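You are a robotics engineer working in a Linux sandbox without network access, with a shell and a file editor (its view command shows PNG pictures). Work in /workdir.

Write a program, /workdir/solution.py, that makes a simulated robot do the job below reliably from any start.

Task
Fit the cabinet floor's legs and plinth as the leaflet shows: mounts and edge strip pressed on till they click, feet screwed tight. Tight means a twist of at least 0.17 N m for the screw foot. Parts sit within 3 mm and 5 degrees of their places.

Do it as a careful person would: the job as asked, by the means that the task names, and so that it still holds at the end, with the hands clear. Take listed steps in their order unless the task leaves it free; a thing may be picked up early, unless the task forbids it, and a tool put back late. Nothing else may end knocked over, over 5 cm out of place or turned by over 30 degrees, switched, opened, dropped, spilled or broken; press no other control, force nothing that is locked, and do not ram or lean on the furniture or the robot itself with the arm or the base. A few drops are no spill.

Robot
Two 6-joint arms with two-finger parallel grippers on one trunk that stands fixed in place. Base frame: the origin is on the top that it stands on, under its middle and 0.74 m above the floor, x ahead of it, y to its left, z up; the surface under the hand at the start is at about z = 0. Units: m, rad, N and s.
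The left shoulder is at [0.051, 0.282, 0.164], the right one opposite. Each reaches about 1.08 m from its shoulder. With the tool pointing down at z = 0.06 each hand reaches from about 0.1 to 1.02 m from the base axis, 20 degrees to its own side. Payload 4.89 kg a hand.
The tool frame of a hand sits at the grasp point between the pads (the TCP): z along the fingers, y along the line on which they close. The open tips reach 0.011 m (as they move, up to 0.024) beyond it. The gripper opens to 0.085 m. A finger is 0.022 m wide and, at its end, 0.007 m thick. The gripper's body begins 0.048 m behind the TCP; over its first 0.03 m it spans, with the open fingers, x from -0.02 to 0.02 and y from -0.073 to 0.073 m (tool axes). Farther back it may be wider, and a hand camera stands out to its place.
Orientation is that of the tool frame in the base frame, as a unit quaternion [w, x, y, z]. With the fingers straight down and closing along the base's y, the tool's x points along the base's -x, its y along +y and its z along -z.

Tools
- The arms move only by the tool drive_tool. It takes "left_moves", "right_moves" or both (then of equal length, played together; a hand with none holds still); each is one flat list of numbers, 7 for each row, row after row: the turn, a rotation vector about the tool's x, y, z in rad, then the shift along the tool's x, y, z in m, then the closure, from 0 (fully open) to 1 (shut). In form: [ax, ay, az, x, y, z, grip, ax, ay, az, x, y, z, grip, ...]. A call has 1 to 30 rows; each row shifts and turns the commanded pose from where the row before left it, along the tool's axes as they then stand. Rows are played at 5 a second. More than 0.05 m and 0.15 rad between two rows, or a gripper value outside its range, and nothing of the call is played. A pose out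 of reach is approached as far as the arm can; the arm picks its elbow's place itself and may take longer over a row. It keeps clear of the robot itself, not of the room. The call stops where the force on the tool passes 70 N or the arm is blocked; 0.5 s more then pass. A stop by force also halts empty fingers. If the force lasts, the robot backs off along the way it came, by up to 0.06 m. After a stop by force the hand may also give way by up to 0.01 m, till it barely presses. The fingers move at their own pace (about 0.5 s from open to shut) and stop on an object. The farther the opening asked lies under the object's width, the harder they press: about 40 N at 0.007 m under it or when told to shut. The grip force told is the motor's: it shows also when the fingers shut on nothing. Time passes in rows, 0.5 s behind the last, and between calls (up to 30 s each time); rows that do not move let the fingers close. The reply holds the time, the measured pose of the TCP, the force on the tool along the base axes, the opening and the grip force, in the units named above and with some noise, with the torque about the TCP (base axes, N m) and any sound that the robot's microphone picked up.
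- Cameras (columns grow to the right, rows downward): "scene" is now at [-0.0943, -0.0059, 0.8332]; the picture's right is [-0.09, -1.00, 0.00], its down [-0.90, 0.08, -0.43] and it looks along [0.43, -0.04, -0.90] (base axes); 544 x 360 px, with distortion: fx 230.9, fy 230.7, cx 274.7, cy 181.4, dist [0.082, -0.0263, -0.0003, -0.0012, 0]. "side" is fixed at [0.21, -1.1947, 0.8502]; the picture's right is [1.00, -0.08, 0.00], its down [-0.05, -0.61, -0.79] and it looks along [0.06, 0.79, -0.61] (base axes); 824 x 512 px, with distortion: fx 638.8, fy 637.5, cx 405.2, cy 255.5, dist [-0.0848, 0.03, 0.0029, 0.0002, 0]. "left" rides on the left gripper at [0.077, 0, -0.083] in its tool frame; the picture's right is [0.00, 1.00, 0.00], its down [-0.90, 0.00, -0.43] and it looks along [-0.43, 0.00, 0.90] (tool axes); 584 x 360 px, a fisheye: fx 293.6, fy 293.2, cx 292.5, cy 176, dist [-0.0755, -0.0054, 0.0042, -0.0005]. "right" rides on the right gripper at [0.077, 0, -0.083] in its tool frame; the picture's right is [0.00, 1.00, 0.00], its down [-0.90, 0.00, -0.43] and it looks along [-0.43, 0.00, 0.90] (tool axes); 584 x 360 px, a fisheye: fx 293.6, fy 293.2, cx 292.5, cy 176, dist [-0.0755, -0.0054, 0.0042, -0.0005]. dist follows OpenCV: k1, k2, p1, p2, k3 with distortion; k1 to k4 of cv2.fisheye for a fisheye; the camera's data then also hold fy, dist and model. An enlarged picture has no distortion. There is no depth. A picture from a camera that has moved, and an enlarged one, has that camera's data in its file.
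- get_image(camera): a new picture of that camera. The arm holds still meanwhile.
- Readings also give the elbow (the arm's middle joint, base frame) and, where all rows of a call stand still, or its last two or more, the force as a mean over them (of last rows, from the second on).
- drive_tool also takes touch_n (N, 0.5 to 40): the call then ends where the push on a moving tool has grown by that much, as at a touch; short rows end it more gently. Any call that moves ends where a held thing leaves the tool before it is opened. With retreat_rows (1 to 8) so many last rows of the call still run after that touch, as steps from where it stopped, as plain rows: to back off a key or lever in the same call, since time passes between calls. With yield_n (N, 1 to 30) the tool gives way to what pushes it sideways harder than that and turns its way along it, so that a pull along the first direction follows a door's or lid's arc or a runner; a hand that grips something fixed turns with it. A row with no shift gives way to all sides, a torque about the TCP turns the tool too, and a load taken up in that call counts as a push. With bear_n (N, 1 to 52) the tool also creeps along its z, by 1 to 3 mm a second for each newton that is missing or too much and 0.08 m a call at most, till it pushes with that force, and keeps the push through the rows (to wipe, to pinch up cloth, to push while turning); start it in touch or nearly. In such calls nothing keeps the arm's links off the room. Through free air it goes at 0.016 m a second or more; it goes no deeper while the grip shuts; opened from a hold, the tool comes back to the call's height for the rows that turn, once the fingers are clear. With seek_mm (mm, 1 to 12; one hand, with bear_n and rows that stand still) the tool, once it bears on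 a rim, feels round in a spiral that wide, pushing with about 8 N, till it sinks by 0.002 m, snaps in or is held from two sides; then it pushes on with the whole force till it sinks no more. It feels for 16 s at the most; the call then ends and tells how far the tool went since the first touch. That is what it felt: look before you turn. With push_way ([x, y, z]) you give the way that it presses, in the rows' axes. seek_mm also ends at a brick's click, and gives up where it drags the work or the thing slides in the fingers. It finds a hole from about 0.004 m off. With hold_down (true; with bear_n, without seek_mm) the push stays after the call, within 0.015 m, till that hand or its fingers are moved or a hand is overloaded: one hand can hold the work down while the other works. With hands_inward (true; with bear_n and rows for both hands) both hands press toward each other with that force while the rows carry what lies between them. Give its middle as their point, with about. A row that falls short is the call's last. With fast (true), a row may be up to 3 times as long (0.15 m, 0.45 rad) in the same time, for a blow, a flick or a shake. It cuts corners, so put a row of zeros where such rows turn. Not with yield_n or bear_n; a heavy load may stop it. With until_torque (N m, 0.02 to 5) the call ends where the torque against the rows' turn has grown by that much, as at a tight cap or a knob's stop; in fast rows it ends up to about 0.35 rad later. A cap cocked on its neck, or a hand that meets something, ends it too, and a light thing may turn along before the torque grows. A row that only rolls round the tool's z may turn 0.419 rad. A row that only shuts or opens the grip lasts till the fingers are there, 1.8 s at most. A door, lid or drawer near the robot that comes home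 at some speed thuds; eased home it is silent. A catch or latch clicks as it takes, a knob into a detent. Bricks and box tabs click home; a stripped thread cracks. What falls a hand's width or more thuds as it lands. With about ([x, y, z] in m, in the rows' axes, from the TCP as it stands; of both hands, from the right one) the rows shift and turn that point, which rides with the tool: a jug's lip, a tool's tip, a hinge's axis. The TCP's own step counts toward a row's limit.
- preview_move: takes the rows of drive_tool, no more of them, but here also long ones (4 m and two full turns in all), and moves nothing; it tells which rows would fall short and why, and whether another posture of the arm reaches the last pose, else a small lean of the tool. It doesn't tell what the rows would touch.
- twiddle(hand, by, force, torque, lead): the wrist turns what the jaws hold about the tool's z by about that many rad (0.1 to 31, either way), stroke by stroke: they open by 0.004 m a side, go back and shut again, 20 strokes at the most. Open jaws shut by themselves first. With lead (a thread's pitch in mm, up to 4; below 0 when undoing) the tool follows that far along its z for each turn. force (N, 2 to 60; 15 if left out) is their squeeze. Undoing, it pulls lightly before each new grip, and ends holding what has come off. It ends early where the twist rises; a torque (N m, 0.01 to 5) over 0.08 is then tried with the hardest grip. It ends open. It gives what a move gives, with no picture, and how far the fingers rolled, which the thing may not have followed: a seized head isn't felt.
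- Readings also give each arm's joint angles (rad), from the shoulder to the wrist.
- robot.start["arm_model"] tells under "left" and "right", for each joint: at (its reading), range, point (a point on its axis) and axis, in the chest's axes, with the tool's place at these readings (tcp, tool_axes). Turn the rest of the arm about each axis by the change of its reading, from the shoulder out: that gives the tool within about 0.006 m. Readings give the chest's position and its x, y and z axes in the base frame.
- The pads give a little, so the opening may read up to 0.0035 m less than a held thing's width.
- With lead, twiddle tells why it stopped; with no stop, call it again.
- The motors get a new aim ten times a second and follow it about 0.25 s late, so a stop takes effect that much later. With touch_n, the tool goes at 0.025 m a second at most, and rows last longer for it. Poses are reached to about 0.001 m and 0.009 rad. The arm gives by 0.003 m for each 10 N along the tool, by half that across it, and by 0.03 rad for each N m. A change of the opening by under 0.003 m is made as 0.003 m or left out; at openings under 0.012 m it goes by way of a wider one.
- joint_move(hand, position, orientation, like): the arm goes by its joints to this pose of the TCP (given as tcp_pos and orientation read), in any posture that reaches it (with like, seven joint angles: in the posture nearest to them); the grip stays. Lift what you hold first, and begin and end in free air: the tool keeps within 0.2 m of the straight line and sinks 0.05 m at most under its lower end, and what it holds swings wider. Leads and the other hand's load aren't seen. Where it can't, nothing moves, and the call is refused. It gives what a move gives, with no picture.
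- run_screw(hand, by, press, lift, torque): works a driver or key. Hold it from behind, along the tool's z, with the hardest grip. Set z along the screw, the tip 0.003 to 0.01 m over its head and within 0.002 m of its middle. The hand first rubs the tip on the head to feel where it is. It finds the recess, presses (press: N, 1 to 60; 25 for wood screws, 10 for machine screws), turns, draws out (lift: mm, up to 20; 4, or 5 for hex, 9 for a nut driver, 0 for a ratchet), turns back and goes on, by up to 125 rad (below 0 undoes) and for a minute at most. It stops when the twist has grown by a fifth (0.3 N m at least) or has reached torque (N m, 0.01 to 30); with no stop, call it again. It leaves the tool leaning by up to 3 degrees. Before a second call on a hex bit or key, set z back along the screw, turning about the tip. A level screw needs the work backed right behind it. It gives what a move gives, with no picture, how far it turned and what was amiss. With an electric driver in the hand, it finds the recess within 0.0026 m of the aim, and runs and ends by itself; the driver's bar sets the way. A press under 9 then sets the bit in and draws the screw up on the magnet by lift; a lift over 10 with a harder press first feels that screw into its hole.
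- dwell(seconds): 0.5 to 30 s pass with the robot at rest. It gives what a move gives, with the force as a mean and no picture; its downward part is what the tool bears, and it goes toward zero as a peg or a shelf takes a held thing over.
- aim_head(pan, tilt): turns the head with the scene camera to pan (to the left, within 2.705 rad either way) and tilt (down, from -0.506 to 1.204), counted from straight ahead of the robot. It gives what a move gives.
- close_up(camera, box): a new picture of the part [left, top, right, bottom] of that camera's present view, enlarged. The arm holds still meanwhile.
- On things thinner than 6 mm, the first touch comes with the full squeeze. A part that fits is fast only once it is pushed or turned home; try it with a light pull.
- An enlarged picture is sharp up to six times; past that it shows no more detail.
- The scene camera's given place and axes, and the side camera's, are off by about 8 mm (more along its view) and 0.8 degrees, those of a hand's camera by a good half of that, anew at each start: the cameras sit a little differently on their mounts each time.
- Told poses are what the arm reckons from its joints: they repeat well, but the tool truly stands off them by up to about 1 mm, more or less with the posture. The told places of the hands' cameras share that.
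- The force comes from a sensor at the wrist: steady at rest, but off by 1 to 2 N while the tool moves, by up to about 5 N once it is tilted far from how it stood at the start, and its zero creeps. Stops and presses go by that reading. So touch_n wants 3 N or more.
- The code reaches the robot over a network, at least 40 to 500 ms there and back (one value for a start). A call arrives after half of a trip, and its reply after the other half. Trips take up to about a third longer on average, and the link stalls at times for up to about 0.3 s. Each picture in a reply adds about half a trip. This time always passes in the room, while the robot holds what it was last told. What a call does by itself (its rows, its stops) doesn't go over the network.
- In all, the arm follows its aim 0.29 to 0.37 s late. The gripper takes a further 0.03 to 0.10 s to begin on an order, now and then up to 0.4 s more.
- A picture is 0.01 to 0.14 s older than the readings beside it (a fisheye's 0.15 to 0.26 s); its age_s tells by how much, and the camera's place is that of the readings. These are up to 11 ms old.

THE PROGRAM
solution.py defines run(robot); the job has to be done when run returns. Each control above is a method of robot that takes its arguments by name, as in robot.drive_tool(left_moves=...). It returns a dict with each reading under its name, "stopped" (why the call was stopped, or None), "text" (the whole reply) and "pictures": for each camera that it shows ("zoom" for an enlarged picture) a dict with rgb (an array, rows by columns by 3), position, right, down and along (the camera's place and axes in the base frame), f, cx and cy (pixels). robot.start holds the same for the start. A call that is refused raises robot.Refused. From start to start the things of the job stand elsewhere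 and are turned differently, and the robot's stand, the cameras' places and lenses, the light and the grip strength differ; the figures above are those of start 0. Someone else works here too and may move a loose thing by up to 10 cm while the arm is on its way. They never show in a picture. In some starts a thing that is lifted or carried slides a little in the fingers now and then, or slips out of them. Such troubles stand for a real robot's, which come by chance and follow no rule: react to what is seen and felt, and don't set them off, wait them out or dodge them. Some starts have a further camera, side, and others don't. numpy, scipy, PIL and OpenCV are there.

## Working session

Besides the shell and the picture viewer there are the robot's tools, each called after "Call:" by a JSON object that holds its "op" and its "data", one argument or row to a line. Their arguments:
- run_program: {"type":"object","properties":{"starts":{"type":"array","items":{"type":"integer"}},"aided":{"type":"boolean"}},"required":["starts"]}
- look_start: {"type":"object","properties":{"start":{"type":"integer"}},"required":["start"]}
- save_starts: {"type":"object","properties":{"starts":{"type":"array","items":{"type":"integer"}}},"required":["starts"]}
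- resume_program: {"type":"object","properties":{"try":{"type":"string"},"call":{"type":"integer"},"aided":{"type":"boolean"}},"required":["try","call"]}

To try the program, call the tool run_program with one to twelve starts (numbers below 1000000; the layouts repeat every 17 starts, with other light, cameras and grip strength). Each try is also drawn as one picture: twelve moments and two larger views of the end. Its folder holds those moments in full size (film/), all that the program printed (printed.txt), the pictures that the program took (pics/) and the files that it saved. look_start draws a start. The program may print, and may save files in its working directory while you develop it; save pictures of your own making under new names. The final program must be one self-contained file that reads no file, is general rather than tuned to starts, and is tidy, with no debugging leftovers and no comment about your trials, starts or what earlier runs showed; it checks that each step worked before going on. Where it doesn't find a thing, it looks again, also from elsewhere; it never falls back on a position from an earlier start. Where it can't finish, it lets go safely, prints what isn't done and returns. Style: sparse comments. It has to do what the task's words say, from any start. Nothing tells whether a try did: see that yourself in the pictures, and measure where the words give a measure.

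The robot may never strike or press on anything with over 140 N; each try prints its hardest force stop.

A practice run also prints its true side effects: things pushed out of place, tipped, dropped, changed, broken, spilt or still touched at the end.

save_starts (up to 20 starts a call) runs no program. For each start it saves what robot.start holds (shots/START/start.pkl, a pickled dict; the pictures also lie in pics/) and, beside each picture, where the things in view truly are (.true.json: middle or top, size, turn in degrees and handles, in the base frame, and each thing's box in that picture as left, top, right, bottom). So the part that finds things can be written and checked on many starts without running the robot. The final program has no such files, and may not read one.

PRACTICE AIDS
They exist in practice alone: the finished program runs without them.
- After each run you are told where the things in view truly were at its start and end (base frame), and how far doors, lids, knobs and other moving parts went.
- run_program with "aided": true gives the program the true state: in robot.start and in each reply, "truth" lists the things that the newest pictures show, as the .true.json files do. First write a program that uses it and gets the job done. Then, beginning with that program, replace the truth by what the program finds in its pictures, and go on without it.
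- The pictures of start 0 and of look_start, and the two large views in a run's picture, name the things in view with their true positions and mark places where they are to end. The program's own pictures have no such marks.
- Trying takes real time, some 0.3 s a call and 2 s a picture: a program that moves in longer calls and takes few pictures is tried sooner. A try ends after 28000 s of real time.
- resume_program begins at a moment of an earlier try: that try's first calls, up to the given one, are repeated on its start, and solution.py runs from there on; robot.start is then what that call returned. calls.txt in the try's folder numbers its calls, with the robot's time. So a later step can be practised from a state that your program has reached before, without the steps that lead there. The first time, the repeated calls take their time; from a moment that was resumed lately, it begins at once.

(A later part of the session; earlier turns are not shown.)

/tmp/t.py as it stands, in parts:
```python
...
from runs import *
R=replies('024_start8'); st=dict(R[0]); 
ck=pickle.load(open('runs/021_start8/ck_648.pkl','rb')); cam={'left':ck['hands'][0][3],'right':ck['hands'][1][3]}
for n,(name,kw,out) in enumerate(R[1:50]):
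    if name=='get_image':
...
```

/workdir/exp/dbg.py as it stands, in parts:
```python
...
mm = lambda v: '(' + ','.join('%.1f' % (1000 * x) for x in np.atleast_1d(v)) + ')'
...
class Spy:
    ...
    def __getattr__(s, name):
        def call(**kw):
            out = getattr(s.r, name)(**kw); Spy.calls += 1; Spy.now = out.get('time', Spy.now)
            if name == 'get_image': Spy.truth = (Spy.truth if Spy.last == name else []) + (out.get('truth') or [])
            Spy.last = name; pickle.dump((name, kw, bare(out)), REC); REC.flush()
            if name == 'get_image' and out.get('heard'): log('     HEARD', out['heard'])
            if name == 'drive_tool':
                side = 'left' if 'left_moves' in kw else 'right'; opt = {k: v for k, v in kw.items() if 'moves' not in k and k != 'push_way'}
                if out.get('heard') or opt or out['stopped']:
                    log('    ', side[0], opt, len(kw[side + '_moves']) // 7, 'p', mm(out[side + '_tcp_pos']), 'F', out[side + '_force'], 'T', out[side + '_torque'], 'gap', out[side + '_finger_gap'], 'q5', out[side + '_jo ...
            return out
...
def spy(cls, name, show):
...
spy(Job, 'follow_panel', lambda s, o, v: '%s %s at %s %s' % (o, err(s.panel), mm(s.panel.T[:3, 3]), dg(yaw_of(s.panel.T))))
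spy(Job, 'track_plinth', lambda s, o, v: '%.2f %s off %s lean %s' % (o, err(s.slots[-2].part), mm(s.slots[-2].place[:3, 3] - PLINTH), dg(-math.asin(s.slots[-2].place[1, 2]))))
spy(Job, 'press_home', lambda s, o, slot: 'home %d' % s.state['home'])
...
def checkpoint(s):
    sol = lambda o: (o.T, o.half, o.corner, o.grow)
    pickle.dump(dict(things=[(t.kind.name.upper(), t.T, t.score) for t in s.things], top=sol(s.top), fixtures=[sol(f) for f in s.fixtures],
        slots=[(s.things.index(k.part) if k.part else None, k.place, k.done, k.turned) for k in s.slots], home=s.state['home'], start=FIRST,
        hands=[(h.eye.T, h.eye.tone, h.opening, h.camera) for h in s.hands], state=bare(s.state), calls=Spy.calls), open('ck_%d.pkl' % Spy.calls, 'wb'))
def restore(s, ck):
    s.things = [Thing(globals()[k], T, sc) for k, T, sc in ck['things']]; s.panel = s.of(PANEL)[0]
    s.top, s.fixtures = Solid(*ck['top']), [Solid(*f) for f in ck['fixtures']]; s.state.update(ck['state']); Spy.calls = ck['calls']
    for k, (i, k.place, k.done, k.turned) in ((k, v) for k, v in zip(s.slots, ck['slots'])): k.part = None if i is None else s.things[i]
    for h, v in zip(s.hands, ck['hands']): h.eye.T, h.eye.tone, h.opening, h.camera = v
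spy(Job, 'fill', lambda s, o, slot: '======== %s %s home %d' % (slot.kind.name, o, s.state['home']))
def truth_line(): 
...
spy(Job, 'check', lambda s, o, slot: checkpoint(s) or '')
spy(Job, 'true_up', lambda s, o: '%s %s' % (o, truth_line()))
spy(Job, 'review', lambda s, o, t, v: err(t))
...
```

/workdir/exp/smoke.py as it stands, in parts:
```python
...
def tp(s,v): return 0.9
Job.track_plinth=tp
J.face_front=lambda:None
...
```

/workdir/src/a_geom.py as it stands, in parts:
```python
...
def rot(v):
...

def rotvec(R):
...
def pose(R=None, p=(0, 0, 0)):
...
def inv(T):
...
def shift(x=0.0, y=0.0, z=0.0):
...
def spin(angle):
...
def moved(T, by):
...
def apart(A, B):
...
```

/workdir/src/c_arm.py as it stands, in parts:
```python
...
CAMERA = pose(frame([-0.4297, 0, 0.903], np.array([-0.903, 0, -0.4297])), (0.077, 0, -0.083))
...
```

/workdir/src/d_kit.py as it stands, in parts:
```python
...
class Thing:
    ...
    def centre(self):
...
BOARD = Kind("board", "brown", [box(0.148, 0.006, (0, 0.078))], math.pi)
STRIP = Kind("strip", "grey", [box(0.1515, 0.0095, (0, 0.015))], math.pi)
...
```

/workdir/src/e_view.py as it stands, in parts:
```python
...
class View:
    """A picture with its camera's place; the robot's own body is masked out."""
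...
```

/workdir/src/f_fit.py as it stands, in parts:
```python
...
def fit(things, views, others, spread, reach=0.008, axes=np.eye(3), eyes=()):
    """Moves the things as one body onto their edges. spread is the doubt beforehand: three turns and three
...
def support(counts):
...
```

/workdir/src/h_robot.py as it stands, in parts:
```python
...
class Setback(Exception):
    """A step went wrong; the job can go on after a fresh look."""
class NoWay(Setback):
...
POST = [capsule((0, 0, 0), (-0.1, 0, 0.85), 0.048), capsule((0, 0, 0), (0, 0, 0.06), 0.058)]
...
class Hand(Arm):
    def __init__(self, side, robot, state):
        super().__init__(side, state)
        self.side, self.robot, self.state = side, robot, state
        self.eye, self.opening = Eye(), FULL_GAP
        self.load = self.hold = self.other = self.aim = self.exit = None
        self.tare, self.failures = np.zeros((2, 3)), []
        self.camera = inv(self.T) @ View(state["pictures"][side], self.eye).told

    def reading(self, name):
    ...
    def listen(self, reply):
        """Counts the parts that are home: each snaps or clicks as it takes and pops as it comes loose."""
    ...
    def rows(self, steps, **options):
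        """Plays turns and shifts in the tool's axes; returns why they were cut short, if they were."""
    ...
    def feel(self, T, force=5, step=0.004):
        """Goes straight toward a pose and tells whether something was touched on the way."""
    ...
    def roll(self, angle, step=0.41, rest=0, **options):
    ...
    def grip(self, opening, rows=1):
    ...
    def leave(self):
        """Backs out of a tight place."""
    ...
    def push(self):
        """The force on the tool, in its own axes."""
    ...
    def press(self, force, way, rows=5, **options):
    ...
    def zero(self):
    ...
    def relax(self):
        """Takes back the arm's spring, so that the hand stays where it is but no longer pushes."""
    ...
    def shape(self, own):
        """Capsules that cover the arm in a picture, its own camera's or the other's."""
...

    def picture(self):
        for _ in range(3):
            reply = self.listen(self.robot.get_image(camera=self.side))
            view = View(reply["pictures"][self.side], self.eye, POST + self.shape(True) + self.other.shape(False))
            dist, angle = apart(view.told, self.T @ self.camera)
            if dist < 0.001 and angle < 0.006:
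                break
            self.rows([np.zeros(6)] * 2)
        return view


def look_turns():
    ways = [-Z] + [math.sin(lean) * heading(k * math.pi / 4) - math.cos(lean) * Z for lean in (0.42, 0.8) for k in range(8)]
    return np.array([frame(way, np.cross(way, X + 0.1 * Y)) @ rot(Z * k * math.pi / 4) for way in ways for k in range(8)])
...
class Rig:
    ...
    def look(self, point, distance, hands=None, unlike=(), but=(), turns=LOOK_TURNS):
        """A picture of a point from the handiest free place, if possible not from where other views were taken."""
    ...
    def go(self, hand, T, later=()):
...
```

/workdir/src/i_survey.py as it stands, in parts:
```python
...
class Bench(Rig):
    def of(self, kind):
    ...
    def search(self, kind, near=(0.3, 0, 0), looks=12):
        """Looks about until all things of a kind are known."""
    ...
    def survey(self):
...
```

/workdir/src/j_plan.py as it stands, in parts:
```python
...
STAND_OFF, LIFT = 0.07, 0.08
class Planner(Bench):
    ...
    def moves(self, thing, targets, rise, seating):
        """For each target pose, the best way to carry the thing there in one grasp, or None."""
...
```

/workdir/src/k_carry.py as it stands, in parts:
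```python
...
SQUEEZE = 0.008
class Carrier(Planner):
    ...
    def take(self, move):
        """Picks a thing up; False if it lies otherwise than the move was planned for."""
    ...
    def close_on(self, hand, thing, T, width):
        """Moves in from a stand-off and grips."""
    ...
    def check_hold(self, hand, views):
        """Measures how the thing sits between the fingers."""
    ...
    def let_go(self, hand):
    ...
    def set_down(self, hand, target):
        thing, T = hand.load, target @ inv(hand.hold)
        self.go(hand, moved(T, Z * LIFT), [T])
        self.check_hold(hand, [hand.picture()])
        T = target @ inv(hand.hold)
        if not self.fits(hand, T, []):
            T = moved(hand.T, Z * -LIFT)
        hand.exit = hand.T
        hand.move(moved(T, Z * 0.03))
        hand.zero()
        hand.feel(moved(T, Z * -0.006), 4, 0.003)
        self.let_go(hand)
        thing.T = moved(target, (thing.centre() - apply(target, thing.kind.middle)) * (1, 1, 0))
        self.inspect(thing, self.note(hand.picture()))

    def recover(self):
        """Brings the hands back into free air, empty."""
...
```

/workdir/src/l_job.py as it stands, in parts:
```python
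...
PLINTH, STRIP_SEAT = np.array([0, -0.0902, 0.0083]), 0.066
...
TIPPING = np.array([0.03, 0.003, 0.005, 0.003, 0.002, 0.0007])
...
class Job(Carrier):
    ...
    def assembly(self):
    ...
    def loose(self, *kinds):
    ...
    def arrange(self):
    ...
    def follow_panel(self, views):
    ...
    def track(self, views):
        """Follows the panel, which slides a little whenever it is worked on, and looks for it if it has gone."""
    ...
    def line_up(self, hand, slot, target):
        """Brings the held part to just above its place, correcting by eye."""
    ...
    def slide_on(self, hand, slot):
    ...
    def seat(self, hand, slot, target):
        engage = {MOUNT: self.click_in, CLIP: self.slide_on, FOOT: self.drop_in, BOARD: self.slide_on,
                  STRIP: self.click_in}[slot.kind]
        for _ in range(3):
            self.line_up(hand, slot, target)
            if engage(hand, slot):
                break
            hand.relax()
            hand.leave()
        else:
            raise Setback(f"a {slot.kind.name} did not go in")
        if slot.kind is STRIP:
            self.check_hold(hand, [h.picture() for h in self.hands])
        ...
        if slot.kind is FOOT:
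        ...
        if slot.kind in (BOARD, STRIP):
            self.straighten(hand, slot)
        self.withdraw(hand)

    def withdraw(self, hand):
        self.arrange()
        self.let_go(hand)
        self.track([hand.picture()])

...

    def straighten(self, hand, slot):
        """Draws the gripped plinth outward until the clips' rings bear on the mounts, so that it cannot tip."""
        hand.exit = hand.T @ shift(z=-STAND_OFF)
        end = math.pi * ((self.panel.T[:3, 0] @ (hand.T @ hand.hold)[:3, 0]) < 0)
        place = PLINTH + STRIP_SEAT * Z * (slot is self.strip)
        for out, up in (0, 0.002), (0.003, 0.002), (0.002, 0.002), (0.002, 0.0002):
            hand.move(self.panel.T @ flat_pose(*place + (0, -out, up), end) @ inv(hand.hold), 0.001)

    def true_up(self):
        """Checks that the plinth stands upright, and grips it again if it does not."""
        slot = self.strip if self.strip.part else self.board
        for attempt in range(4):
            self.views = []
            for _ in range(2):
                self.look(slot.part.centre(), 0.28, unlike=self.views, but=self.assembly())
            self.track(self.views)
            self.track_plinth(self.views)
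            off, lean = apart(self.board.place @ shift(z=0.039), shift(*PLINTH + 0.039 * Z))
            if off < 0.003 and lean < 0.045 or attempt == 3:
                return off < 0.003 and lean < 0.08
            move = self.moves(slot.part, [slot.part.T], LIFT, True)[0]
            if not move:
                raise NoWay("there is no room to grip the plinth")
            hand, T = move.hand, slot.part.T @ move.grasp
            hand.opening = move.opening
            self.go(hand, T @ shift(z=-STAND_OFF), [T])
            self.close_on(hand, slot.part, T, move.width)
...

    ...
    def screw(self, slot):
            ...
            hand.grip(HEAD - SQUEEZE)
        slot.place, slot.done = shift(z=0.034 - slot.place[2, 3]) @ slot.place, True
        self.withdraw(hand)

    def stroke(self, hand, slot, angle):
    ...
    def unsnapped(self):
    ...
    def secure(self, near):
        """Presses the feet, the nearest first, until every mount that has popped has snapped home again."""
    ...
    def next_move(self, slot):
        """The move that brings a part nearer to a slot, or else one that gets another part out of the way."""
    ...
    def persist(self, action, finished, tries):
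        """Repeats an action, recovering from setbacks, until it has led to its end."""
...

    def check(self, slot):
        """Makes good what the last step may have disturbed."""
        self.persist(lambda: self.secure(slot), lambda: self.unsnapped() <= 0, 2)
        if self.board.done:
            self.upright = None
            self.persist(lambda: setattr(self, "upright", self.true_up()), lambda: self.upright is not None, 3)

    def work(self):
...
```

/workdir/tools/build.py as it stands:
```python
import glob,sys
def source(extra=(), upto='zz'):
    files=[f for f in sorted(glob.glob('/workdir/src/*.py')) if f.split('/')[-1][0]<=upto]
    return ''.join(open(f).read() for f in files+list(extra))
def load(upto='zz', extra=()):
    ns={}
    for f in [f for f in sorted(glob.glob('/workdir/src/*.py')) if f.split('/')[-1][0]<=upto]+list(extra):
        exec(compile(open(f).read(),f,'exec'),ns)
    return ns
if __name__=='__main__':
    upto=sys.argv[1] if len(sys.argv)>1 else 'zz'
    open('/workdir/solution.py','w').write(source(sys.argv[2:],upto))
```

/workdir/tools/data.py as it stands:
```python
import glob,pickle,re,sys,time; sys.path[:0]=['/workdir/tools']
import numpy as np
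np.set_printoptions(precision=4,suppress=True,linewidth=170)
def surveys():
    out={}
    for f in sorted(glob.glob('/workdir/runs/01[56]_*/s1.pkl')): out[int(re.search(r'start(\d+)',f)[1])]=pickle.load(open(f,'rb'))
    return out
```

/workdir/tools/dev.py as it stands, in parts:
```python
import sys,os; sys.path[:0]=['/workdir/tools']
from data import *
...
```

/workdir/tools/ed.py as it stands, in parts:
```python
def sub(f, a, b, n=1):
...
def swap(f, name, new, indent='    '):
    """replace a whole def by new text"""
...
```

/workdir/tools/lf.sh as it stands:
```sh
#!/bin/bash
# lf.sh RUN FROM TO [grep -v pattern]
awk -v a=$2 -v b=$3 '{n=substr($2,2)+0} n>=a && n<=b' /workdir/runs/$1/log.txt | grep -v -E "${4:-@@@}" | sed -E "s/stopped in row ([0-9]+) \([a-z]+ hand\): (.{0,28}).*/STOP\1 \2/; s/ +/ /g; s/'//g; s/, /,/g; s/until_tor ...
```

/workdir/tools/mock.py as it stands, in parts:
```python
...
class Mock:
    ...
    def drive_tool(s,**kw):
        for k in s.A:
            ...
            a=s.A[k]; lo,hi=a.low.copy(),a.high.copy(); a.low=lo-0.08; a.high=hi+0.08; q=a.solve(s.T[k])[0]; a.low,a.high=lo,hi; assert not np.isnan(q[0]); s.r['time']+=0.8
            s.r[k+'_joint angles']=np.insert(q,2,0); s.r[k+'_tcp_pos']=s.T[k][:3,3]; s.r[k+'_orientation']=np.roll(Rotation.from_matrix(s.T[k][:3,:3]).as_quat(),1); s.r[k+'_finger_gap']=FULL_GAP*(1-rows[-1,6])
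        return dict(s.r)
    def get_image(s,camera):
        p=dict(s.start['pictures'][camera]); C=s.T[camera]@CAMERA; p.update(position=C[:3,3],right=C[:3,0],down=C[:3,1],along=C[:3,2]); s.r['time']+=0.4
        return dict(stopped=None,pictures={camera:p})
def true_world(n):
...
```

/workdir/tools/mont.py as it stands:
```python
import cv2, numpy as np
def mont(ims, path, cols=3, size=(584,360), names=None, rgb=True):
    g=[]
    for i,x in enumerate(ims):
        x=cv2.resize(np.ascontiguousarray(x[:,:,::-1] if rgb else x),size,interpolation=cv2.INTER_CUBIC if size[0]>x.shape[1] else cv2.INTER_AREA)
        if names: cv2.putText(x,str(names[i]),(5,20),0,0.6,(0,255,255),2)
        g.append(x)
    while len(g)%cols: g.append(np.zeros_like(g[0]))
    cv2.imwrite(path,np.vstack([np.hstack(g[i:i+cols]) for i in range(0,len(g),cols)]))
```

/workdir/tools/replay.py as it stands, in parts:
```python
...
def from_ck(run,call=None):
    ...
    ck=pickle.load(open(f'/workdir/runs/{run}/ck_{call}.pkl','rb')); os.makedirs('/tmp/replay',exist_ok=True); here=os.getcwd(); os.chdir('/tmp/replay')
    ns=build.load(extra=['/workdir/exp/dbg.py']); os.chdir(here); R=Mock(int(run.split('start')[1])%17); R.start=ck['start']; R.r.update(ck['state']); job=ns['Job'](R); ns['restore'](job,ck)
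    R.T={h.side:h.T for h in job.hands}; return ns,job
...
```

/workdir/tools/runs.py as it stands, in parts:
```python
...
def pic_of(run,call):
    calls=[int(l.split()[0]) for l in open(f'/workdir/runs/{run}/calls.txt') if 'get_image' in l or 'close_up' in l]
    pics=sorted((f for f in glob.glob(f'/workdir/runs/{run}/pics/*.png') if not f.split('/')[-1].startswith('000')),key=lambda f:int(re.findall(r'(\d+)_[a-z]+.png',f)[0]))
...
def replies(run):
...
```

```bash
cd /workdir && sed -i 's/st=dict(R\[0\]); /st={}/' /tmp/t.py && sed -i "s/^for n,(name/st.update(ck['state'])\nfor n,(name/" /tmp/t.py && python /tmp/t.py
```

```text
650 left 0.0004 0.0016 0.192 | 656 left 0.0005 0.0023 0.198 | 658 left 0.0002 0.0014 0.214 | 664 left 0.0012 0.0021 0.189 | 666 left 0.0013 0.0021 0.199 | 668 left 0.0013 0.0021 0.191 | 672 left 0.0011 0.0034 0.201 | 674 left 0.0011 0.0035 0.214 | 676 left 0.0011 0.0035 0.193 | 678 right 0.0004 0.0010 0.172 | 680 left 0.0014 0.0022 0.189 | 682 left 0.0014 0.0022 0.201 | 684 left 0.0014 0.0022 0.187 | 686 right 0.0003 0.0011 0.189 | 688 left 0.0017 0.0034 0.196 | 690 left 0.0018 0.0033 0.212 | 692 left 0.0018 0.0033 0.201 | 694 right 0.0003 0.0011 0.176 | {'left': array([[-0.0006, -0.9026, -0.4306,  0.0777],
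       [ 1.    , -0.0001, -0.0013, -0.0005],
       [ 0.0012, -0.4306,  0.9026, -0.0836],
       [ 0.    ,  0.    ,  0.    ,  1.    ]]), 'right': array([[-0.0007, -0.9024, -0.431 ,  0.0775],
       [ 1.    , -0.0004, -0.0007,  0.0002],
       [ 0.0004, -0.431 ,  0.9024, -0.0825],
       [ 0.    ,  0.    ,  0.    ,  1.    ]])}
```

```bash
cd /workdir && cat > /tmp/t.py <<'EOF'
import sys; sys.path[:0]=['/workdir/tools']
from dev import *
from runs import *
for run in '021_start8','021_start0','021_start5':
  R=replies(run); st=dict(R[0][2]); D={'left':[],'right':[]}
  for n,(name,kw,out) in enumerate(R[1:]):
    if name=='get_image':
        s=kw['camera']; p=out['pictures'][s]
        T=pose(Rotation.from_quat(np.roll(st[s+'_orientation'],-1)).as_matrix(),st[s+'_tcp_pos'])
        u,_,vt=np.linalg.svd(np.column_stack([p['right'],p['down'],p['along']])); D[s].append((T,pose(u@vt,p['position']),st[s+'_joint angles']))
    else: st.update(out)
  for s,L in D.items():
    A=np.vstack([np.hstack([T[:3,:3],np.eye(3)]) for T,C,_ in L]); b=np.hstack([C[:3,3]-T[:3,3] for T,C,_ in L])
    x=np.linalg.lstsq(A,b,rcond=None)[0]; x0=np.linalg.lstsq(A[:,:3],b,rcond=None)[0]
    w=np.array([rotvec(CAMERA[:3,:3]@(inv(T)@C)[:3,:3].T) for T,C,_ in L])
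    print(run,s,len(L),(1000*x).round(2),'res',(1000*(A@x-b).reshape(-1,3).std(0)).round(2),'plain',(1000*x0).round(2),(1000*(A[:,:3]@x0-b).reshape(-1,3).std(0)).round(2),'rot',(1000*w.mean(0)).round(1),(1000*w.std(0)).round(1))
EOF
python /tmp/t.py
```

```text
021_start8 left 130 [ 76.82   0.   -82.93  -0.74  -0.32   0.67] res [0.17 0.19 0.16] plain [ 76.52  -0.   -83.47] [0.26 0.32 0.21] rot [ 0.1  0.4 -0.2] [0.9 0.9 0.8]
021_start8 right 77 [ 76.89  -0.02 -82.98  -0.36   0.16  -0.39] res [0.13 0.13 0.16] plain [ 76.71   0.02 -82.67] [0.19 0.19 0.18] rot [ 0.   0.6 -0.2] [0.8 0.6 0.8]
021_start0 left 111 [ 76.83  -0.02 -83.13   0.49   0.72   0.52] res [0.15 0.19 0.18] plain [ 77.01  -0.17 -83.7 ] [0.29 0.34 0.25] rot [-0.1  0.6 -0.7] [0.8 0.8 0.8]
021_start0 right 83 [ 76.9   -0.02 -83.14   0.44   0.04  -0.59] res [0.17 0.21 0.15] plain [ 77.06   0.02 -82.65] [0.24 0.28 0.17] rot [-0.1  0.7 -0.6] [0.9 0.8 0.7]
021_start5 left 149 [ 76.9    0.   -82.96   0.19   1.04   0.8 ] res [0.16 0.16 0.18] plain [ 76.73   0.2  -83.71] [0.31 0.43 0.18] rot [-0.   0.7 -1. ] [0.9 0.7 0.7]
021_start5 right 93 [ 76.9   -0.03 -83.02   0.52   0.31  -0.57] res [0.2  0.15 0.22] plain [ 76.95  -0.35 -82.54] [0.31 0.27 0.27] rot [-0.   0.6 -0.7] [1.1 0.8 0.8]
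```

```bash
cd /workdir && python - <<'EOF'
import sys; sys.path[:0]=['/workdir/tools']
from ed import *
f='src/h_robot.py'
sub(f, '''        self.camera = inv(self.T) @ View(state["pictures"][side], self.eye).told
''', '''        self.offset = state["pictures"][side]["position"] - (self.T @ CAMERA)[:3, 3]
''')
swap(f, 'picture', '''
    def picture(self):
        """A view taken at rest, placed where the arm's own readings put the camera."""
        for _ in range(3):
            picture = self.listen(self.robot.get_image(camera=self.side))["pictures"][self.side]
            picture = dict(picture, position=picture["position"] - self.offset)
            view = View(picture, self.eye, POST + self.shape(True) + self.other.shape(False))
            dist, angle = apart(view.told, self.T @ CAMERA)
            if dist < 0.0012 and angle < 0.006:
                break
            self.rows([np.zeros(6)] * 2)
        return view
''')
f='exp/dbg.py'
sub(f, "h.opening, h.camera) for h in s.hands]", "h.opening, None) for h in s.hands]")
sub(f, "h.eye.T, h.eye.tone, h.opening, h.camera = v", "h.eye.T, h.eye.tone, h.opening, _ = v")
EOF
cat > exp/e_board.py <<'EOF'

def show(job, hand, tag):
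    hand.other.picture()
    return tag + ':' + ','.join('%d/%d/t%d' % (round(1000 * t['centre'][0]), round(1000 * t['centre'][2]), t['tilt']) for t in Spy.truth if 'clip' in t['name'] or 'board' in t['name'] or 'panel' in t['name'])
def work(job):
    job.survey()
    slot = job.board
    for _ in range(3):
        try:
            job.recover()
            if not job.loose(BOARD): job.search(BOARD)
            move = job.next_move(slot); job.take(move); break
        except Setback: pass
    hand = move.hand
    job.line_up(hand, slot, move.target); job.slide_on(hand, slot)
    hand.load = None
    T0 = job.panel.T @ slot.place @ inv(hand.hold); out = -job.panel.T[:3, 1]
    print(show(job, hand, 'in'))
    at = lambda o, h: moved(T0, o * 0.001 * out + h * 0.001 * Z)
    for name, path in (('V1', [(0, 1), (3, 1), (3, -1)]), ('V2', [(0, 1), (2, 1), (2, -1)]), ('V3', [(0, 2), (3, 2), (2, 2), (2, -1)]), ('V4', [(0, 2), (3, 2), (3, 0.2)]),
                       ('V5', [(0, 1), (5, 1), (5, -1)]), ('V6', [(0, 4), (4, 4), (4, -1.5)]), ('V7', [(0, 1), (3, 1), (3, -1), (4, -1)]), ('V8', [(0, 1), (3, 1), (3, -2.5)])):
        text = name
        for k, p in enumerate(path):
            hand.move(at(*p), 0.001)
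            if k: text += ' ' + show(job, hand, str(p)).replace(' ', '')
        text += ' F' + str(np.round(hand.reading('force') - hand.tare[0], 0))
        hand.grip(0.03, 2); print(text, show(job, hand, 'open'))
        hand.move(at(4, 0)); hand.grip(0.004); hand.move(at(0, 0), 0.001); hand.press(25, -Z); hand.relax(); hand.grip(0.03, 2)
        hand.move(at(5, 0)); hand.grip(0.004)
Job.work = work
Job.finish = lambda s: None
EOF
python tools/build.py zz exp/dbg.py exp/e_board.py
```

```text
(no output)
```

Call:
{"op": "resume_program", "data": {
  "try": "021_start8",
  "call": 648,
  "aided": true
}}

```text
start 8: the program ran to its end; ended at 1422 s after 152 calls; force stops 0; side effects: pl plinth is still touched; picture: runs/025_start8/film.png
truly, at the start (base frame, m): cabinet floor panel middle [0.33, -0.05, 0.012], turned -90.0 degrees; plinth clip middle [0.556, 0.286, 0.015], turned 89.0 degrees; plinth clip middle [0.575, -0.311, 0.015], turned -8.0 degrees; plinth board middle [0.34, 0.16, 0.047], turned 0.0 degrees; leg mount middle [0.308, 0.404, 0.02], turned -12.0 degrees; screw foot middle [0.185, 0.275, 0.028], turned -55.0 degrees; leg mount middle [0.4, -0.286, 0.029], turned 179.0 degrees; screw foot middle [0.034, -0.262, 0.028], turned -156.0 degrees; leg mount middle [0.167, 0.011, 0.02], turned -121.0 degrees; screw foot middle [0.4, 0.383, 0.028], turned 3.0 degrees; leg mount middle [0.228, -0.261, 0.031], turned -173.0 degrees; screw foot middle [0.166, -0.527, 0.028], turned 21.0 degrees; plinth edge strip middle [0.34, -0.26, 0.008], turned 0.0 degrees; leaflet middle [0.655, -0.027, 0.133], turned -92.0 degrees; taped screw carton middle [0.71, -0.6, 0.03], turned -98.0 degrees
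truly, at the end (base frame, m): cabinet floor panel middle [0.324, -0.049, 0.012], turned -90.0 degrees; plinth clip middle [0.259, -0.154, 0.041], turned -89.0 degrees; plinth clip middle [0.257, 0.056, 0.041], turned -89.0 degrees; plinth board middle [0.233, -0.048, 0.068], turned 91.0 degrees; leg mount middle [0.273, -0.154, 0.041], turned -89.0 degrees; screw foot middle [0.377, -0.153, 0.083], turned -86.0 degrees; leg mount middle [0.375, 0.057, 0.041], turned 90.0 degrees; screw foot middle [0.272, 0.056, 0.083], turned -100.0 degrees; leg mount middle [0.377, -0.153, 0.041], turned 91.0 degrees; screw foot middle [0.375, 0.057, 0.083], turned -40.0 degrees; leg mount middle [0.272, 0.056, 0.041], turned 91.0 degrees; screw foot middle [0.273, -0.154, 0.083], turned 133.0 degrees; plinth edge strip middle [0.34, -0.26, 0.007], turned 0.0 degrees; leaflet middle [0.655, -0.027, 0.133], turned -92.0 degrees
in:328/12/t0,262/41/t2,260/41/t1,238/69/t0
V1 (3,1):328/12/t0,262/41/t1,260/41/t0,236/69/t1 (3,-1):328/12/t0,261/41/t1,260/41/t0,236/69/t1 F[8. 0. 2.] open:328/12/t0,261/41/t1,260/41/t1,236/69/t1
V2 (2,1):324/12/t0,260/41/t2,259/41/t0,236/69/t1 (2,-1):324/12/t0,260/41/t2,259/41/t1,236/69/t0 F[-2.  1.  7.] open:324/12/t0,259/42/t6,257/42/t6,231/67/t7
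V3 (3,2):324/12/t0,260/41/t0,259/41/t0,236/70/t1 (2,2):324/12/t0,260/41/t0,258/41/t0,236/71/t1 (2,-1):324/12/t0,260/41/t1,258/41/t1,235/69/t1 F[0. 0. 4.] open:324/12/t0,259/42/t6,257/42/t6,231/67/t6
V4 (3,2):324/12/t0,260/41/t0,258/41/t0,235/71/t1 (3,0.2):324/12/t0,260/41/t0,258/41/t0,235/69/t0 F[ 0.  0. -0.] open:324/12/t0,259/42/t7,257/42/t7,231/67/t7
V5 (5,1):324/12/t0,259/41/t2,257/41/t2,234/69/t0 (5,-1):324/12/t0,259/41/t2,257/41/t2,233/68/t0 F[1. 2. 6.] open:324/12/t0,259/42/t7,257/42/t7,230/67/t9
V6 (4,4):324/12/t0,259/41/t0,257/41/t0,234/72/t0 (4,-1.5):324/12/t0,259/41/t2,257/41/t2,234/69/t0 F[-1.  1.  5.] open:324/12/t0,259/42/t7,257/42/t7,230/67/t8
V7 (3,1):324/12/t0,260/41/t2,258/41/t2,235/69/t0 (3,-1):324/12/t0,260/41/t2,258/41/t2,235/69/t0 (4,-1):324/12/t0,260/41/t3,258/41/t3,235/68/t0 F[ 0.  1. 11.] open:324/12/t0,259/42/t6,257/42/t7,231/67/t7
V8 (3,1):324/12/t0,260/41/t2,258/41/t2,235/69/t0 (3,-2.5):324/12/t0,260/41/t2,258/41/t2,235/68/t0 F[1. 0. 6.] open:324/12/t0,259/42/t7,257/42/t7,231/67/t7
Not fitted: board, strip
```

```bash
cd /workdir && python - <<'EOF'
s=open('exp/e_board.py').read()
a=s.index("    for name, path"); b=s.index("Job.work = work")
s=s[:a]+'''    for name, up, force, back, down in (('A', 1, 3, 0, -0.7), ('B', 1, 4, 0, 0.7), ('C', 2, 3, 0, -2), ('D', 2, 5, 0.5, 0), ('E', 2, 3, 0, 2), ('F', 1, 6, 1, -0.7)):
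        job.follow_panel([h.picture() for h in job.hands])
        T0 = job.panel.T @ slot.place @ inv(hand.hold)
        hand.move(at(0, up), 0.001)
        hit = hand.feel(at(7, up), force, 0.001)
        text = '%s %s out %s F%s ' % (name, hit, mm((hand.T - T0)[:3, 3] @ out), np.round(hand.reading('force') - hand.tare[0], 0)) + show(job, hand, 'pulled')
        hand.move(moved(hand.T, -back * 0.001 * out + (down - up) * 0.001 * Z), 0.001)
        text += ' F' + str(np.round(hand.reading('force') - hand.tare[0], 0))
        hand.grip(0.03, 2); print(text, show(job, hand, 'open'))
        hand.move(moved(hand.T, 0.0 * out)); hand.grip(0.004); hand.relax(); hand.move(at(-1.5, 1), 0.001); hand.grip(0.036, 2); print('   ', show(job, hand, 'tipped'))
        hand.move(at(7, 0)); hand.grip(0.004)
'''+s[b:]
open('exp/e_board.py','w').write(s)
EOF
python tools/build.py zz exp/dbg.py exp/e_board.py
```

```text
(no output)
```

Call:
{"op": "resume_program", "data": {
  "try": "021_start8",
  "call": 648,
  "aided": true
}}

```text
start 8: the program ran to its end; ended at 1353 s after 119 calls; force stops 0; side effects: pl plinth is still touched; picture: runs/026_start8/film.png
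truly, at the start (base frame, m): cabinet floor panel middle [0.33, -0.05, 0.012], turned -90.0 degrees; plinth clip middle [0.556, 0.286, 0.015], turned 89.0 degrees; plinth clip middle [0.575, -0.311, 0.015], turned -8.0 degrees; plinth board middle [0.34, 0.16, 0.047], turned 0.0 degrees; leg mount middle [0.308, 0.404, 0.02], turned -12.0 degrees; screw foot middle [0.185, 0.275, 0.028], turned -55.0 degrees; leg mount middle [0.4, -0.286, 0.029], turned 179.0 degrees; screw foot middle [0.034, -0.262, 0.028], turned -156.0 degrees; leg mount middle [0.167, 0.011, 0.02], turned -121.0 degrees; screw foot middle [0.4, 0.383, 0.028], turned 3.0 degrees; leg mount middle [0.228, -0.261, 0.031], turned -173.0 degrees; screw foot middle [0.166, -0.527, 0.028], turned 21.0 degrees; plinth edge strip middle [0.34, -0.26, 0.008], turned 0.0 degrees; leaflet middle [0.655, -0.027, 0.133], turned -92.0 degrees; taped screw carton middle [0.71, -0.6, 0.03], turned -98.0 degrees
truly, at the end (base frame, m): cabinet floor panel middle [0.318, -0.049, 0.012], turned -90.0 degrees; plinth clip middle [0.253, -0.155, 0.041], turned -89.0 degrees; plinth clip middle [0.251, 0.055, 0.041], turned -89.0 degrees; plinth board middle [0.227, -0.051, 0.068], turned 91.0 degrees; leg mount middle [0.268, -0.155, 0.041], turned -89.0 degrees; screw foot middle [0.371, -0.154, 0.083], turned -86.0 degrees; leg mount middle [0.37, 0.056, 0.041], turned 90.0 degrees; screw foot middle [0.266, 0.055, 0.083], turned -100.0 degrees; leg mount middle [0.371, -0.154, 0.041], turned 91.0 degrees; screw foot middle [0.37, 0.056, 0.083], turned -40.0 degrees; leg mount middle [0.266, 0.055, 0.041], turned 91.0 degrees; screw foot middle [0.267, -0.155, 0.083], turned 133.0 degrees; plinth edge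 strip middle [0.34, -0.26, 0.007], turned 0.0 degrees; leaflet middle [0.655, -0.027, 0.133], turned -92.0 degrees
in:328/12/t0,263/41/t1,261/41/t0,238/69/t0
A True out (0.8) F[1. 0. 1.] pulled:328/12/t0,262/41/t2,260/41/t0,237/69/t0 F[1. 0. 4.] open:328/12/t0,262/42/t7,261/42/t7,234/67/t9
    tipped:328/12/t0,262/42/t7,261/42/t7,234/67/t9
B True out (1.0) F[2. 1. 4.] pulled:328/12/t0,262/41/t3,261/41/t3,237/68/t1 F[2. 0. 6.] open:328/12/t0,262/42/t7,261/42/t7,234/67/t8
    tipped:328/12/t0,262/42/t7,261/42/t7,234/67/t9
C True out (1.4) F[ 2. -0.  1.] pulled:327/12/t0,261/41/t2,259/41/t1,235/69/t0 F[ 2.  2. 11.] open:327/12/t0,261/42/t7,259/42/t7,232/67/t8
    tipped:327/12/t0,261/42/t7,259/42/t7,233/67/t8
D False out (6.5) F[8. 0. 1.] pulled:322/12/t0,255/41/t1,254/41/t1,230/69/t1 F[6. 2. 6.] open:322/12/t0,256/42/t7,255/42/t7,227/67/t9
    tipped:322/12/t0,256/42/t7,255/42/t7,227/67/t9
E True out (0.9) F[ 2. -0. -0.] pulled:322/12/t0,255/41/t0,254/41/t0,230/71/t0 F[ 1.  0. -1.] open:322/12/t0,256/42/t7,255/42/t7,227/67/t9
    tipped:322/12/t0,256/42/t6,255/42/t7,227/67/t8
F False out (4.3) F[10.  1.  5.] pulled:318/12/t0,252/41/t2,251/41/t2,226/68/t2 F[ 8. -0.  7.] open:318/12/t0,253/42/t7,251/42/t7,224/67/t9
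    tipped:318/12/t0,253/42/t7,251/42/t7,224/67/t8
Not fitted: board, strip
```

```bash
cd /workdir && python - <<'EOF'
s=open('exp/e_board.py').read()
a=s.index("    for name, up, force"); b=s.index("Job.work = work")
s=s[:a]+'''    for name, lean, pull, unlean, load in (('A', 2, 2.5, 0, 1.0), ('B', 0, 2.5, 0, 1.0), ('C', 3, 3, 3, 1.0), ('D', 2, 2.5, 0, 3.5), ('E', 3, 3, 0, 1.0), ('F', 3, 3, 2, 1.0), ('G', 1, 2, 0, 0.6), ('H', 2, 2.5, 0, 1.0)):
        views = [h.picture() for h in job.hands]; job.follow_panel(views)
        end = math.pi * ((job.panel.T[:3, 0] @ (hand.T @ hand.hold)[:3, 0]) < 0)
        at = lambda o, h, l=0: job.panel.T @ shift(*PLINTH + (0, -o / 1000, h / 1000)) @ pose(rot(X * -math.radians(l))) @ spin(end) @ inv(hand.hold)
        hand.move(at(0, 3), 0.001)
        hand.load = slot.part or job.of(BOARD)[0]; hand.load.T = hand.T @ hand.hold; job.check_hold(hand, [h.picture() for h in job.hands]); hand.load = None
        hand.move(at(0, 2.5), 0.001, 3); hand.zero()
        hand.move(at(pull, 2.5, lean), 0.001, 3)
        F = lambda: np.round(hand.reading('force') - hand.tare[0], 1)
        text = '%s F%s ' % (name, F()) + show(job, hand, 'pulled')
        if unlean: hand.move(at(pull - 0.7, 2.0, lean - unlean), 0.001, 3)
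        for k in range(14):
            if F()[2] > load: break
            hand.rows([(0, 0, 0, *hand.T[:3, :3].T @ (-0.0004 * Z))] + [np.zeros(6)] * 3)
        text += ' k%d F%s ' % (k, F()) + show(job, hand, 'down')
        hand.grip(0.03, 2); text += ' ' + show(job, hand, 'open'); hand.robot.dwell(seconds=8); print(text, show(job, hand, 'later')[-5:])
        hand.move(at(4, 0)); hand.grip(0.004); hand.move(at(-1, 2), 0.001); hand.grip(0.036, 2)
        hand.move(at(7, 0)); hand.grip(0.004); hand.relax()
'''+s[b:]
open('exp/e_board.py','w').write(s)
EOF
python tools/build.py zz exp/dbg.py exp/e_board.py
```

```text
(no output)
```

Call:
{"op": "resume_program", "data": {
  "try": "021_start8",
  "call": 648,
  "aided": true
}}

```text
start 8: the program ran to its end; ended at 1550 s after 223 calls; force stops 0; side effects: pl plinth is still touched; picture: runs/027_start8/film.png
truly, at the start (base frame, m): cabinet floor panel middle [0.33, -0.05, 0.012], turned -90.0 degrees; plinth clip middle [0.556, 0.286, 0.015], turned 89.0 degrees; plinth clip middle [0.575, -0.311, 0.015], turned -8.0 degrees; plinth board middle [0.34, 0.16, 0.047], turned 0.0 degrees; leg mount middle [0.308, 0.404, 0.02], turned -12.0 degrees; screw foot middle [0.185, 0.275, 0.028], turned -55.0 degrees; leg mount middle [0.4, -0.286, 0.029], turned 179.0 degrees; screw foot middle [0.034, -0.262, 0.028], turned -156.0 degrees; leg mount middle [0.167, 0.011, 0.02], turned -121.0 degrees; screw foot middle [0.4, 0.383, 0.028], turned 3.0 degrees; leg mount middle [0.228, -0.261, 0.031], turned -173.0 degrees; screw foot middle [0.166, -0.527, 0.028], turned 21.0 degrees; plinth edge strip middle [0.34, -0.26, 0.008], turned 0.0 degrees; leaflet middle [0.655, -0.027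, 0.133], turned -92.0 degrees; taped screw carton middle [0.71, -0.6, 0.03], turned -98.0 degrees
truly, at the end (base frame, m): cabinet floor panel middle [0.312, -0.049, 0.012], turned -89.0 degrees; plinth clip middle [0.247, -0.154, 0.041], turned -89.0 degrees; plinth clip middle [0.243, 0.056, 0.041], turned -89.0 degrees; plinth board middle [0.22, -0.048, 0.069], turned 91.0 degrees; leg mount middle [0.262, -0.154, 0.041], turned -89.0 degrees; screw foot middle [0.366, -0.153, 0.083], turned -85.0 degrees; leg mount middle [0.363, 0.057, 0.041], turned 90.0 degrees; screw foot middle [0.259, 0.056, 0.083], turned -99.0 degrees; leg mount middle [0.366, -0.153, 0.041], turned 91.0 degrees; screw foot middle [0.363, 0.057, 0.083], turned -40.0 degrees; leg mount middle [0.259, 0.056, 0.041], turned 91.0 degrees; screw foot middle [0.262, -0.154, 0.083], turned 134.0 degrees; plinth edge strip middle [0.34, -0.26, 0.007], turned 0.0 degrees; leaflet middle [0.655, -0.027, 0.133], turned -92.0 degrees
in:328/12/t0,263/41/t2,262/41/t1,238/69/t1
A F[4.5 1.1 0.1] pulled:328/12/t0,262/41/t0,260/41/t0,237/70/t1 k3 F[ 3.1 -0.5  1.2] down:328/12/t0,262/41/t0,260/41/t0,237/69/t1 open:328/12/t0,262/41/t1,260/41/t1,236/69/t1 69/t1
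B F[4.  0.1 0. ] pulled:326/12/t0,259/41/t0,258/41/t0,234/70/t1 k3 F[2.9 0.6 1.5] down:326/12/t0,259/41/t1,258/41/t0,234/69/t0 open:326/12/t0,259/41/t1,258/41/t1,234/69/t1 69/t1
C F[ 2.9 -0.1 -1.3] pulled:325/12/t0,258/41/t0,257/42/t1,235/70/t3 k2 F[4.1 2.  1.5] down:324/12/t0,257/41/t0,257/41/t0,233/69/t0 open:324/12/t0,258/41/t1,257/41/t1,232/69/t1 69/t1
D F[ 3.3  0.3 -0.4] pulled:322/12/t0,255/42/t1,254/41/t0,231/71/t2 k10 F[2.  0.7 6.1] down:322/12/t0,254/41/t0,254/41/t0,231/69/t2 open:322/12/t0,255/41/t1,254/41/t1,230/69/t1 69/t1
E F[3.1 0.3 0.5] pulled:319/12/t0,252/41/t0,252/42/t1,229/70/t3 k4 F[2.7 1.  3.1] down:319/12/t0,251/41/t0,252/41/t0,229/69/t3 open:319/12/t0,252/41/t1,252/42/t5,227/68/t3 68/t3
F F[ 4.4 -1.7 -0.6] pulled:318/12/t0,251/41/t0,251/42/t0,228/70/t2 k5 F[ 4.8 -1.1  1.7] down:317/12/t0,250/41/t0,249/41/t0,226/69/t1 open:317/12/t0,250/41/t1,250/41/t1,225/69/t1 69/t1
G F[2.9 0.3 0.5] pulled:315/12/t0,248/41/t1,248/41/t0,224/69/t1 k1 F[2.9 0.3 0.8] down:315/12/t0,248/41/t0,248/41/t0,224/69/t1 open:315/12/t0,249/42/t5,248/41/t1,223/68/t3 68/t3
H F[3.5 0.7 0.3] pulled:315/12/t0,248/41/t0,247/42/t0,224/70/t2 k1 F[ 2.9 -0.1  1.4] down:315/12/t0,248/41/t0,247/42/t0,224/69/t2 open:315/12/t0,248/41/t1,247/41/t1,223/69/t1 69/t1
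Not fitted: board, strip
```

```bash
cd /workdir
python - <<'EOF'
import sys; sys.path[:0]=['/workdir/tools']
from ed import *
f='src/l_job.py'
swap(f, 'straighten', '''
    def straighten(self, hand, slot):
        """Draws the gripped plinth outward until the clips' rings bear on the mounts, and eases its weight onto
        them there; let go in any other way, it tips the clips."""
        hand.exit = hand.T @ shift(z=-STAND_OFF)
        end = spin(math.pi * ((self.panel.T[:3, 0] @ (hand.T @ hand.hold)[:3, 0]) < 0))
        grasp = shift(z=STRIP_SEAT * (slot is self.strip)) @ end @ inv(hand.hold)
        goal = lambda out, lean: self.panel.T @ shift(*PLINTH + (0, -out, 0.0025)) @ pose(rot(X * -lean)) @ grasp
        hand.move(goal(0, 0), 0.001, 3)
        hand.zero()
        hand.move(goal(0.003, 0.05), 0.001)
        hand.move(goal(0.003, 0.025), 0.001, 3)
        down = hand.T[:3, :3].T @ -self.up
        for _ in range(15):
            if hand.push() @ down < -2.6:
                break
            hand.rows([(0, 0, 0, *0.0004 * down)] + [np.zeros(6)] * 3)
''')
sub(f, '''    def withdraw(self, hand):
        self.arrange()
        self.let_go(hand)
''', '''    def withdraw(self, hand):
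        self.arrange()
        self.let_go(hand)
''')
swap(f, 'track_plinth', '''
    def track_plinth(self, hands):
        """Measures how the board stands in its clips, which can tip on the mounts; the strip's place follows it."""
        slots, trials, views = [slot for slot in (self.board, self.strip) if slot.part], [], []
        for _ in range(2):
            views += filter(None, [self.look(slots[-1].part.centre(), 0.28, hands, views, self.assembly())])
        self.track(views)
        blockers, foot = self.blockers([slot.part for slot in slots]), self.panel.T @ shift(*PLINTH)
        for lean in -0.03, 0.02, 0.07, 0.12, 0.17:
            T = foot @ pose(rot(X * lean))
            body = [Thing(BOARD, T), Thing(STRIP, T @ shift(z=STRIP_SEAT))][:len(slots)]
            trials.append((support(fit(body, views, blockers, TIPPING, 0.004, self.panel.T[:3, :3])), body[0].T))
        score, T = max(trials, key=lambda trial: trial[0])
        if score < 0.5:
            raise Setback("the plinth is not in its clips")
        self.board.place = inv(self.panel.T) @ T
        self.strip.places = [self.board.place @ shift(z=STRIP_SEAT) @ spin(turn) for turn in (0, math.pi)]
        self.strip.place = self.strip.places[0]
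        self.arrange()
        return score
''')
swap(f, 'true_up', '''
    def true_up(self):
        """Checks that the plinth stands upright, and grips it again if it does not."""
        slot, self.upright = self.strip if self.strip.part else self.board, False
        self.track_plinth(self.hands)
        off, lean = apart(self.board.place @ shift(z=0.039), shift(*PLINTH + 0.039 * Z))
        self.upright = off < 0.003 and lean < 0.04
        if not self.upright:
            move = self.moves(slot.part, [slot.part.T], LIFT, True)[0]
            if not move:
                raise NoWay("there is no room to grip the plinth")
            hand, T = move.hand, slot.part.T @ move.grasp @ shift(z=0.004)
            hand.opening = move.opening
            self.go(hand, T @ shift(z=-STAND_OFF), [T])
            self.close_on(hand, slot.part, T, move.width)
            self.straighten(hand, slot)
            self.withdraw(hand)
''')
swap(f, 'check', '''
    def check(self, slot):
        """Makes good what the last step may have disturbed."""
        self.upright = not self.board.done
        self.persist(lambda: self.secure(slot), lambda: self.unsnapped() <= 0, 2)
        self.persist(self.true_up, lambda: self.upright, 8 if self.strip.done else 3)
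''')
sub(f, '''            hand.relax()
            hand.leave()
        else:''', '''            hand.relax()
            hand.leave()
            if slot.kind is STRIP:
                self.track_plinth([hand.other])
        else:''')
sub(f, '''            self.straighten(hand, slot)
        self.withdraw(hand)

    def withdraw''', '''            self.straighten(hand, slot)
        else:
            hand.relax()
        self.withdraw(hand)

    def withdraw''')
sub(f, '''slot.place, True
        self.withdraw(hand)''', '''slot.place, True
        hand.press(2, -self.up, yield_n=2)
        self.withdraw(hand)''')
sub('src/k_carry.py', '''        hand.relax()
        hand.grip(hand.opening + SQUEEZE + 0.008, 2)''', '''        hand.grip(hand.opening + SQUEEZE + 0.01, 2)''')
sub('src/k_carry.py', '''        hand.feel(moved(T, Z * -0.006), 4, 0.003)
        self.let_go''', '''        hand.feel(moved(T, Z * -0.006), 4, 0.003)
        hand.relax()
        self.let_go''')
sub('exp/dbg.py', "spy(Job, 'true_up', lambda s, o: '%s %s' % (o, truth_line()))", "spy(Job, 'true_up', lambda s, o: '%s %s' % (s.upright, truth_line()))\nspy(Job, 'straighten', lambda s, o, h, slot: 'F %s h %s' % (np.round(s.panel.T[:3, :3].T @ (h.reading('force') - h.tare[0]), 1), mm((inv(s.panel.T) @ h.T @ h.hold)[:3, 3] - PLINTH)))")
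sub('exp/dbg.py', "lambda s, o, v: '%.2f %s off %s lean %s'", "lambda s, o, v: '%.2f %s off %s lean %s'")
sub('exp/smoke.py', "Job.track_plinth=tp", "Job.track_plinth=tp; Hand.push=lambda s:np.zeros(3)")
EOF
cat > /tmp/t.py <<'EOF'
import sys; sys.path[:0]=['/workdir/tools']
from mock import *
from PIL import Image
print([(t.kind.name,(t.centre()*1000).astype(int).tolist(),t.T[:3,2].round(2).tolist()) for t in true_world(16)])
a=Image.open('shots/16/pics/000_scene.png').crop((60,100,300,300)).resize((960,800),Image.BICUBIC); a.save('v/a.png')
EOF
rm -f v/a.png; python /tmp/t.py
```

```text
[('panel', [287, 15, 11], [0.0, 0.0, 1.0]), ('clip', [493, 343, 15], [0.0, 0.0, 1.0]), ('clip', [632, -239, 15], [0.0, 0.0, 1.0]), ('board', [340, 260, 47], [0.0, 0.0, 1.0]), ('mount', [186, 388, 20], [0.84, 0.53, -0.09]), ('foot', [202, 504, 28], [0.0, 0.0, 1.0]), ('mount', [507, -243, 19], [-0.76, -0.64, -0.09]), ('foot', [255, -384, 28], [0.0, 0.0, 1.0]), ('mount', [261, 177, 23], [-0.99, -0.14, -0.09]), ('foot', [345, 425, 36], [0.0, 0.0, 1.0]), ('mount', [150, -184, 28], [-0.22, 0.48, 0.85]), ('foot', [146, -266, 28], [0.0, 0.0, 1.0]), ('strip', [276, -155, 8], [0.0, 0.0, 1.0]), ('block', [300, 382, 12], [0.0, 0.0, 1.0]), ('block', [300, -282, 12], [0.0, 0.0, 1.0]), ('carton', [710, -500, 30], [0.0, 0.0, 1.0]), ('leaflet', [616, 66, 133], [0.0, 0.0, 1.0])]
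```

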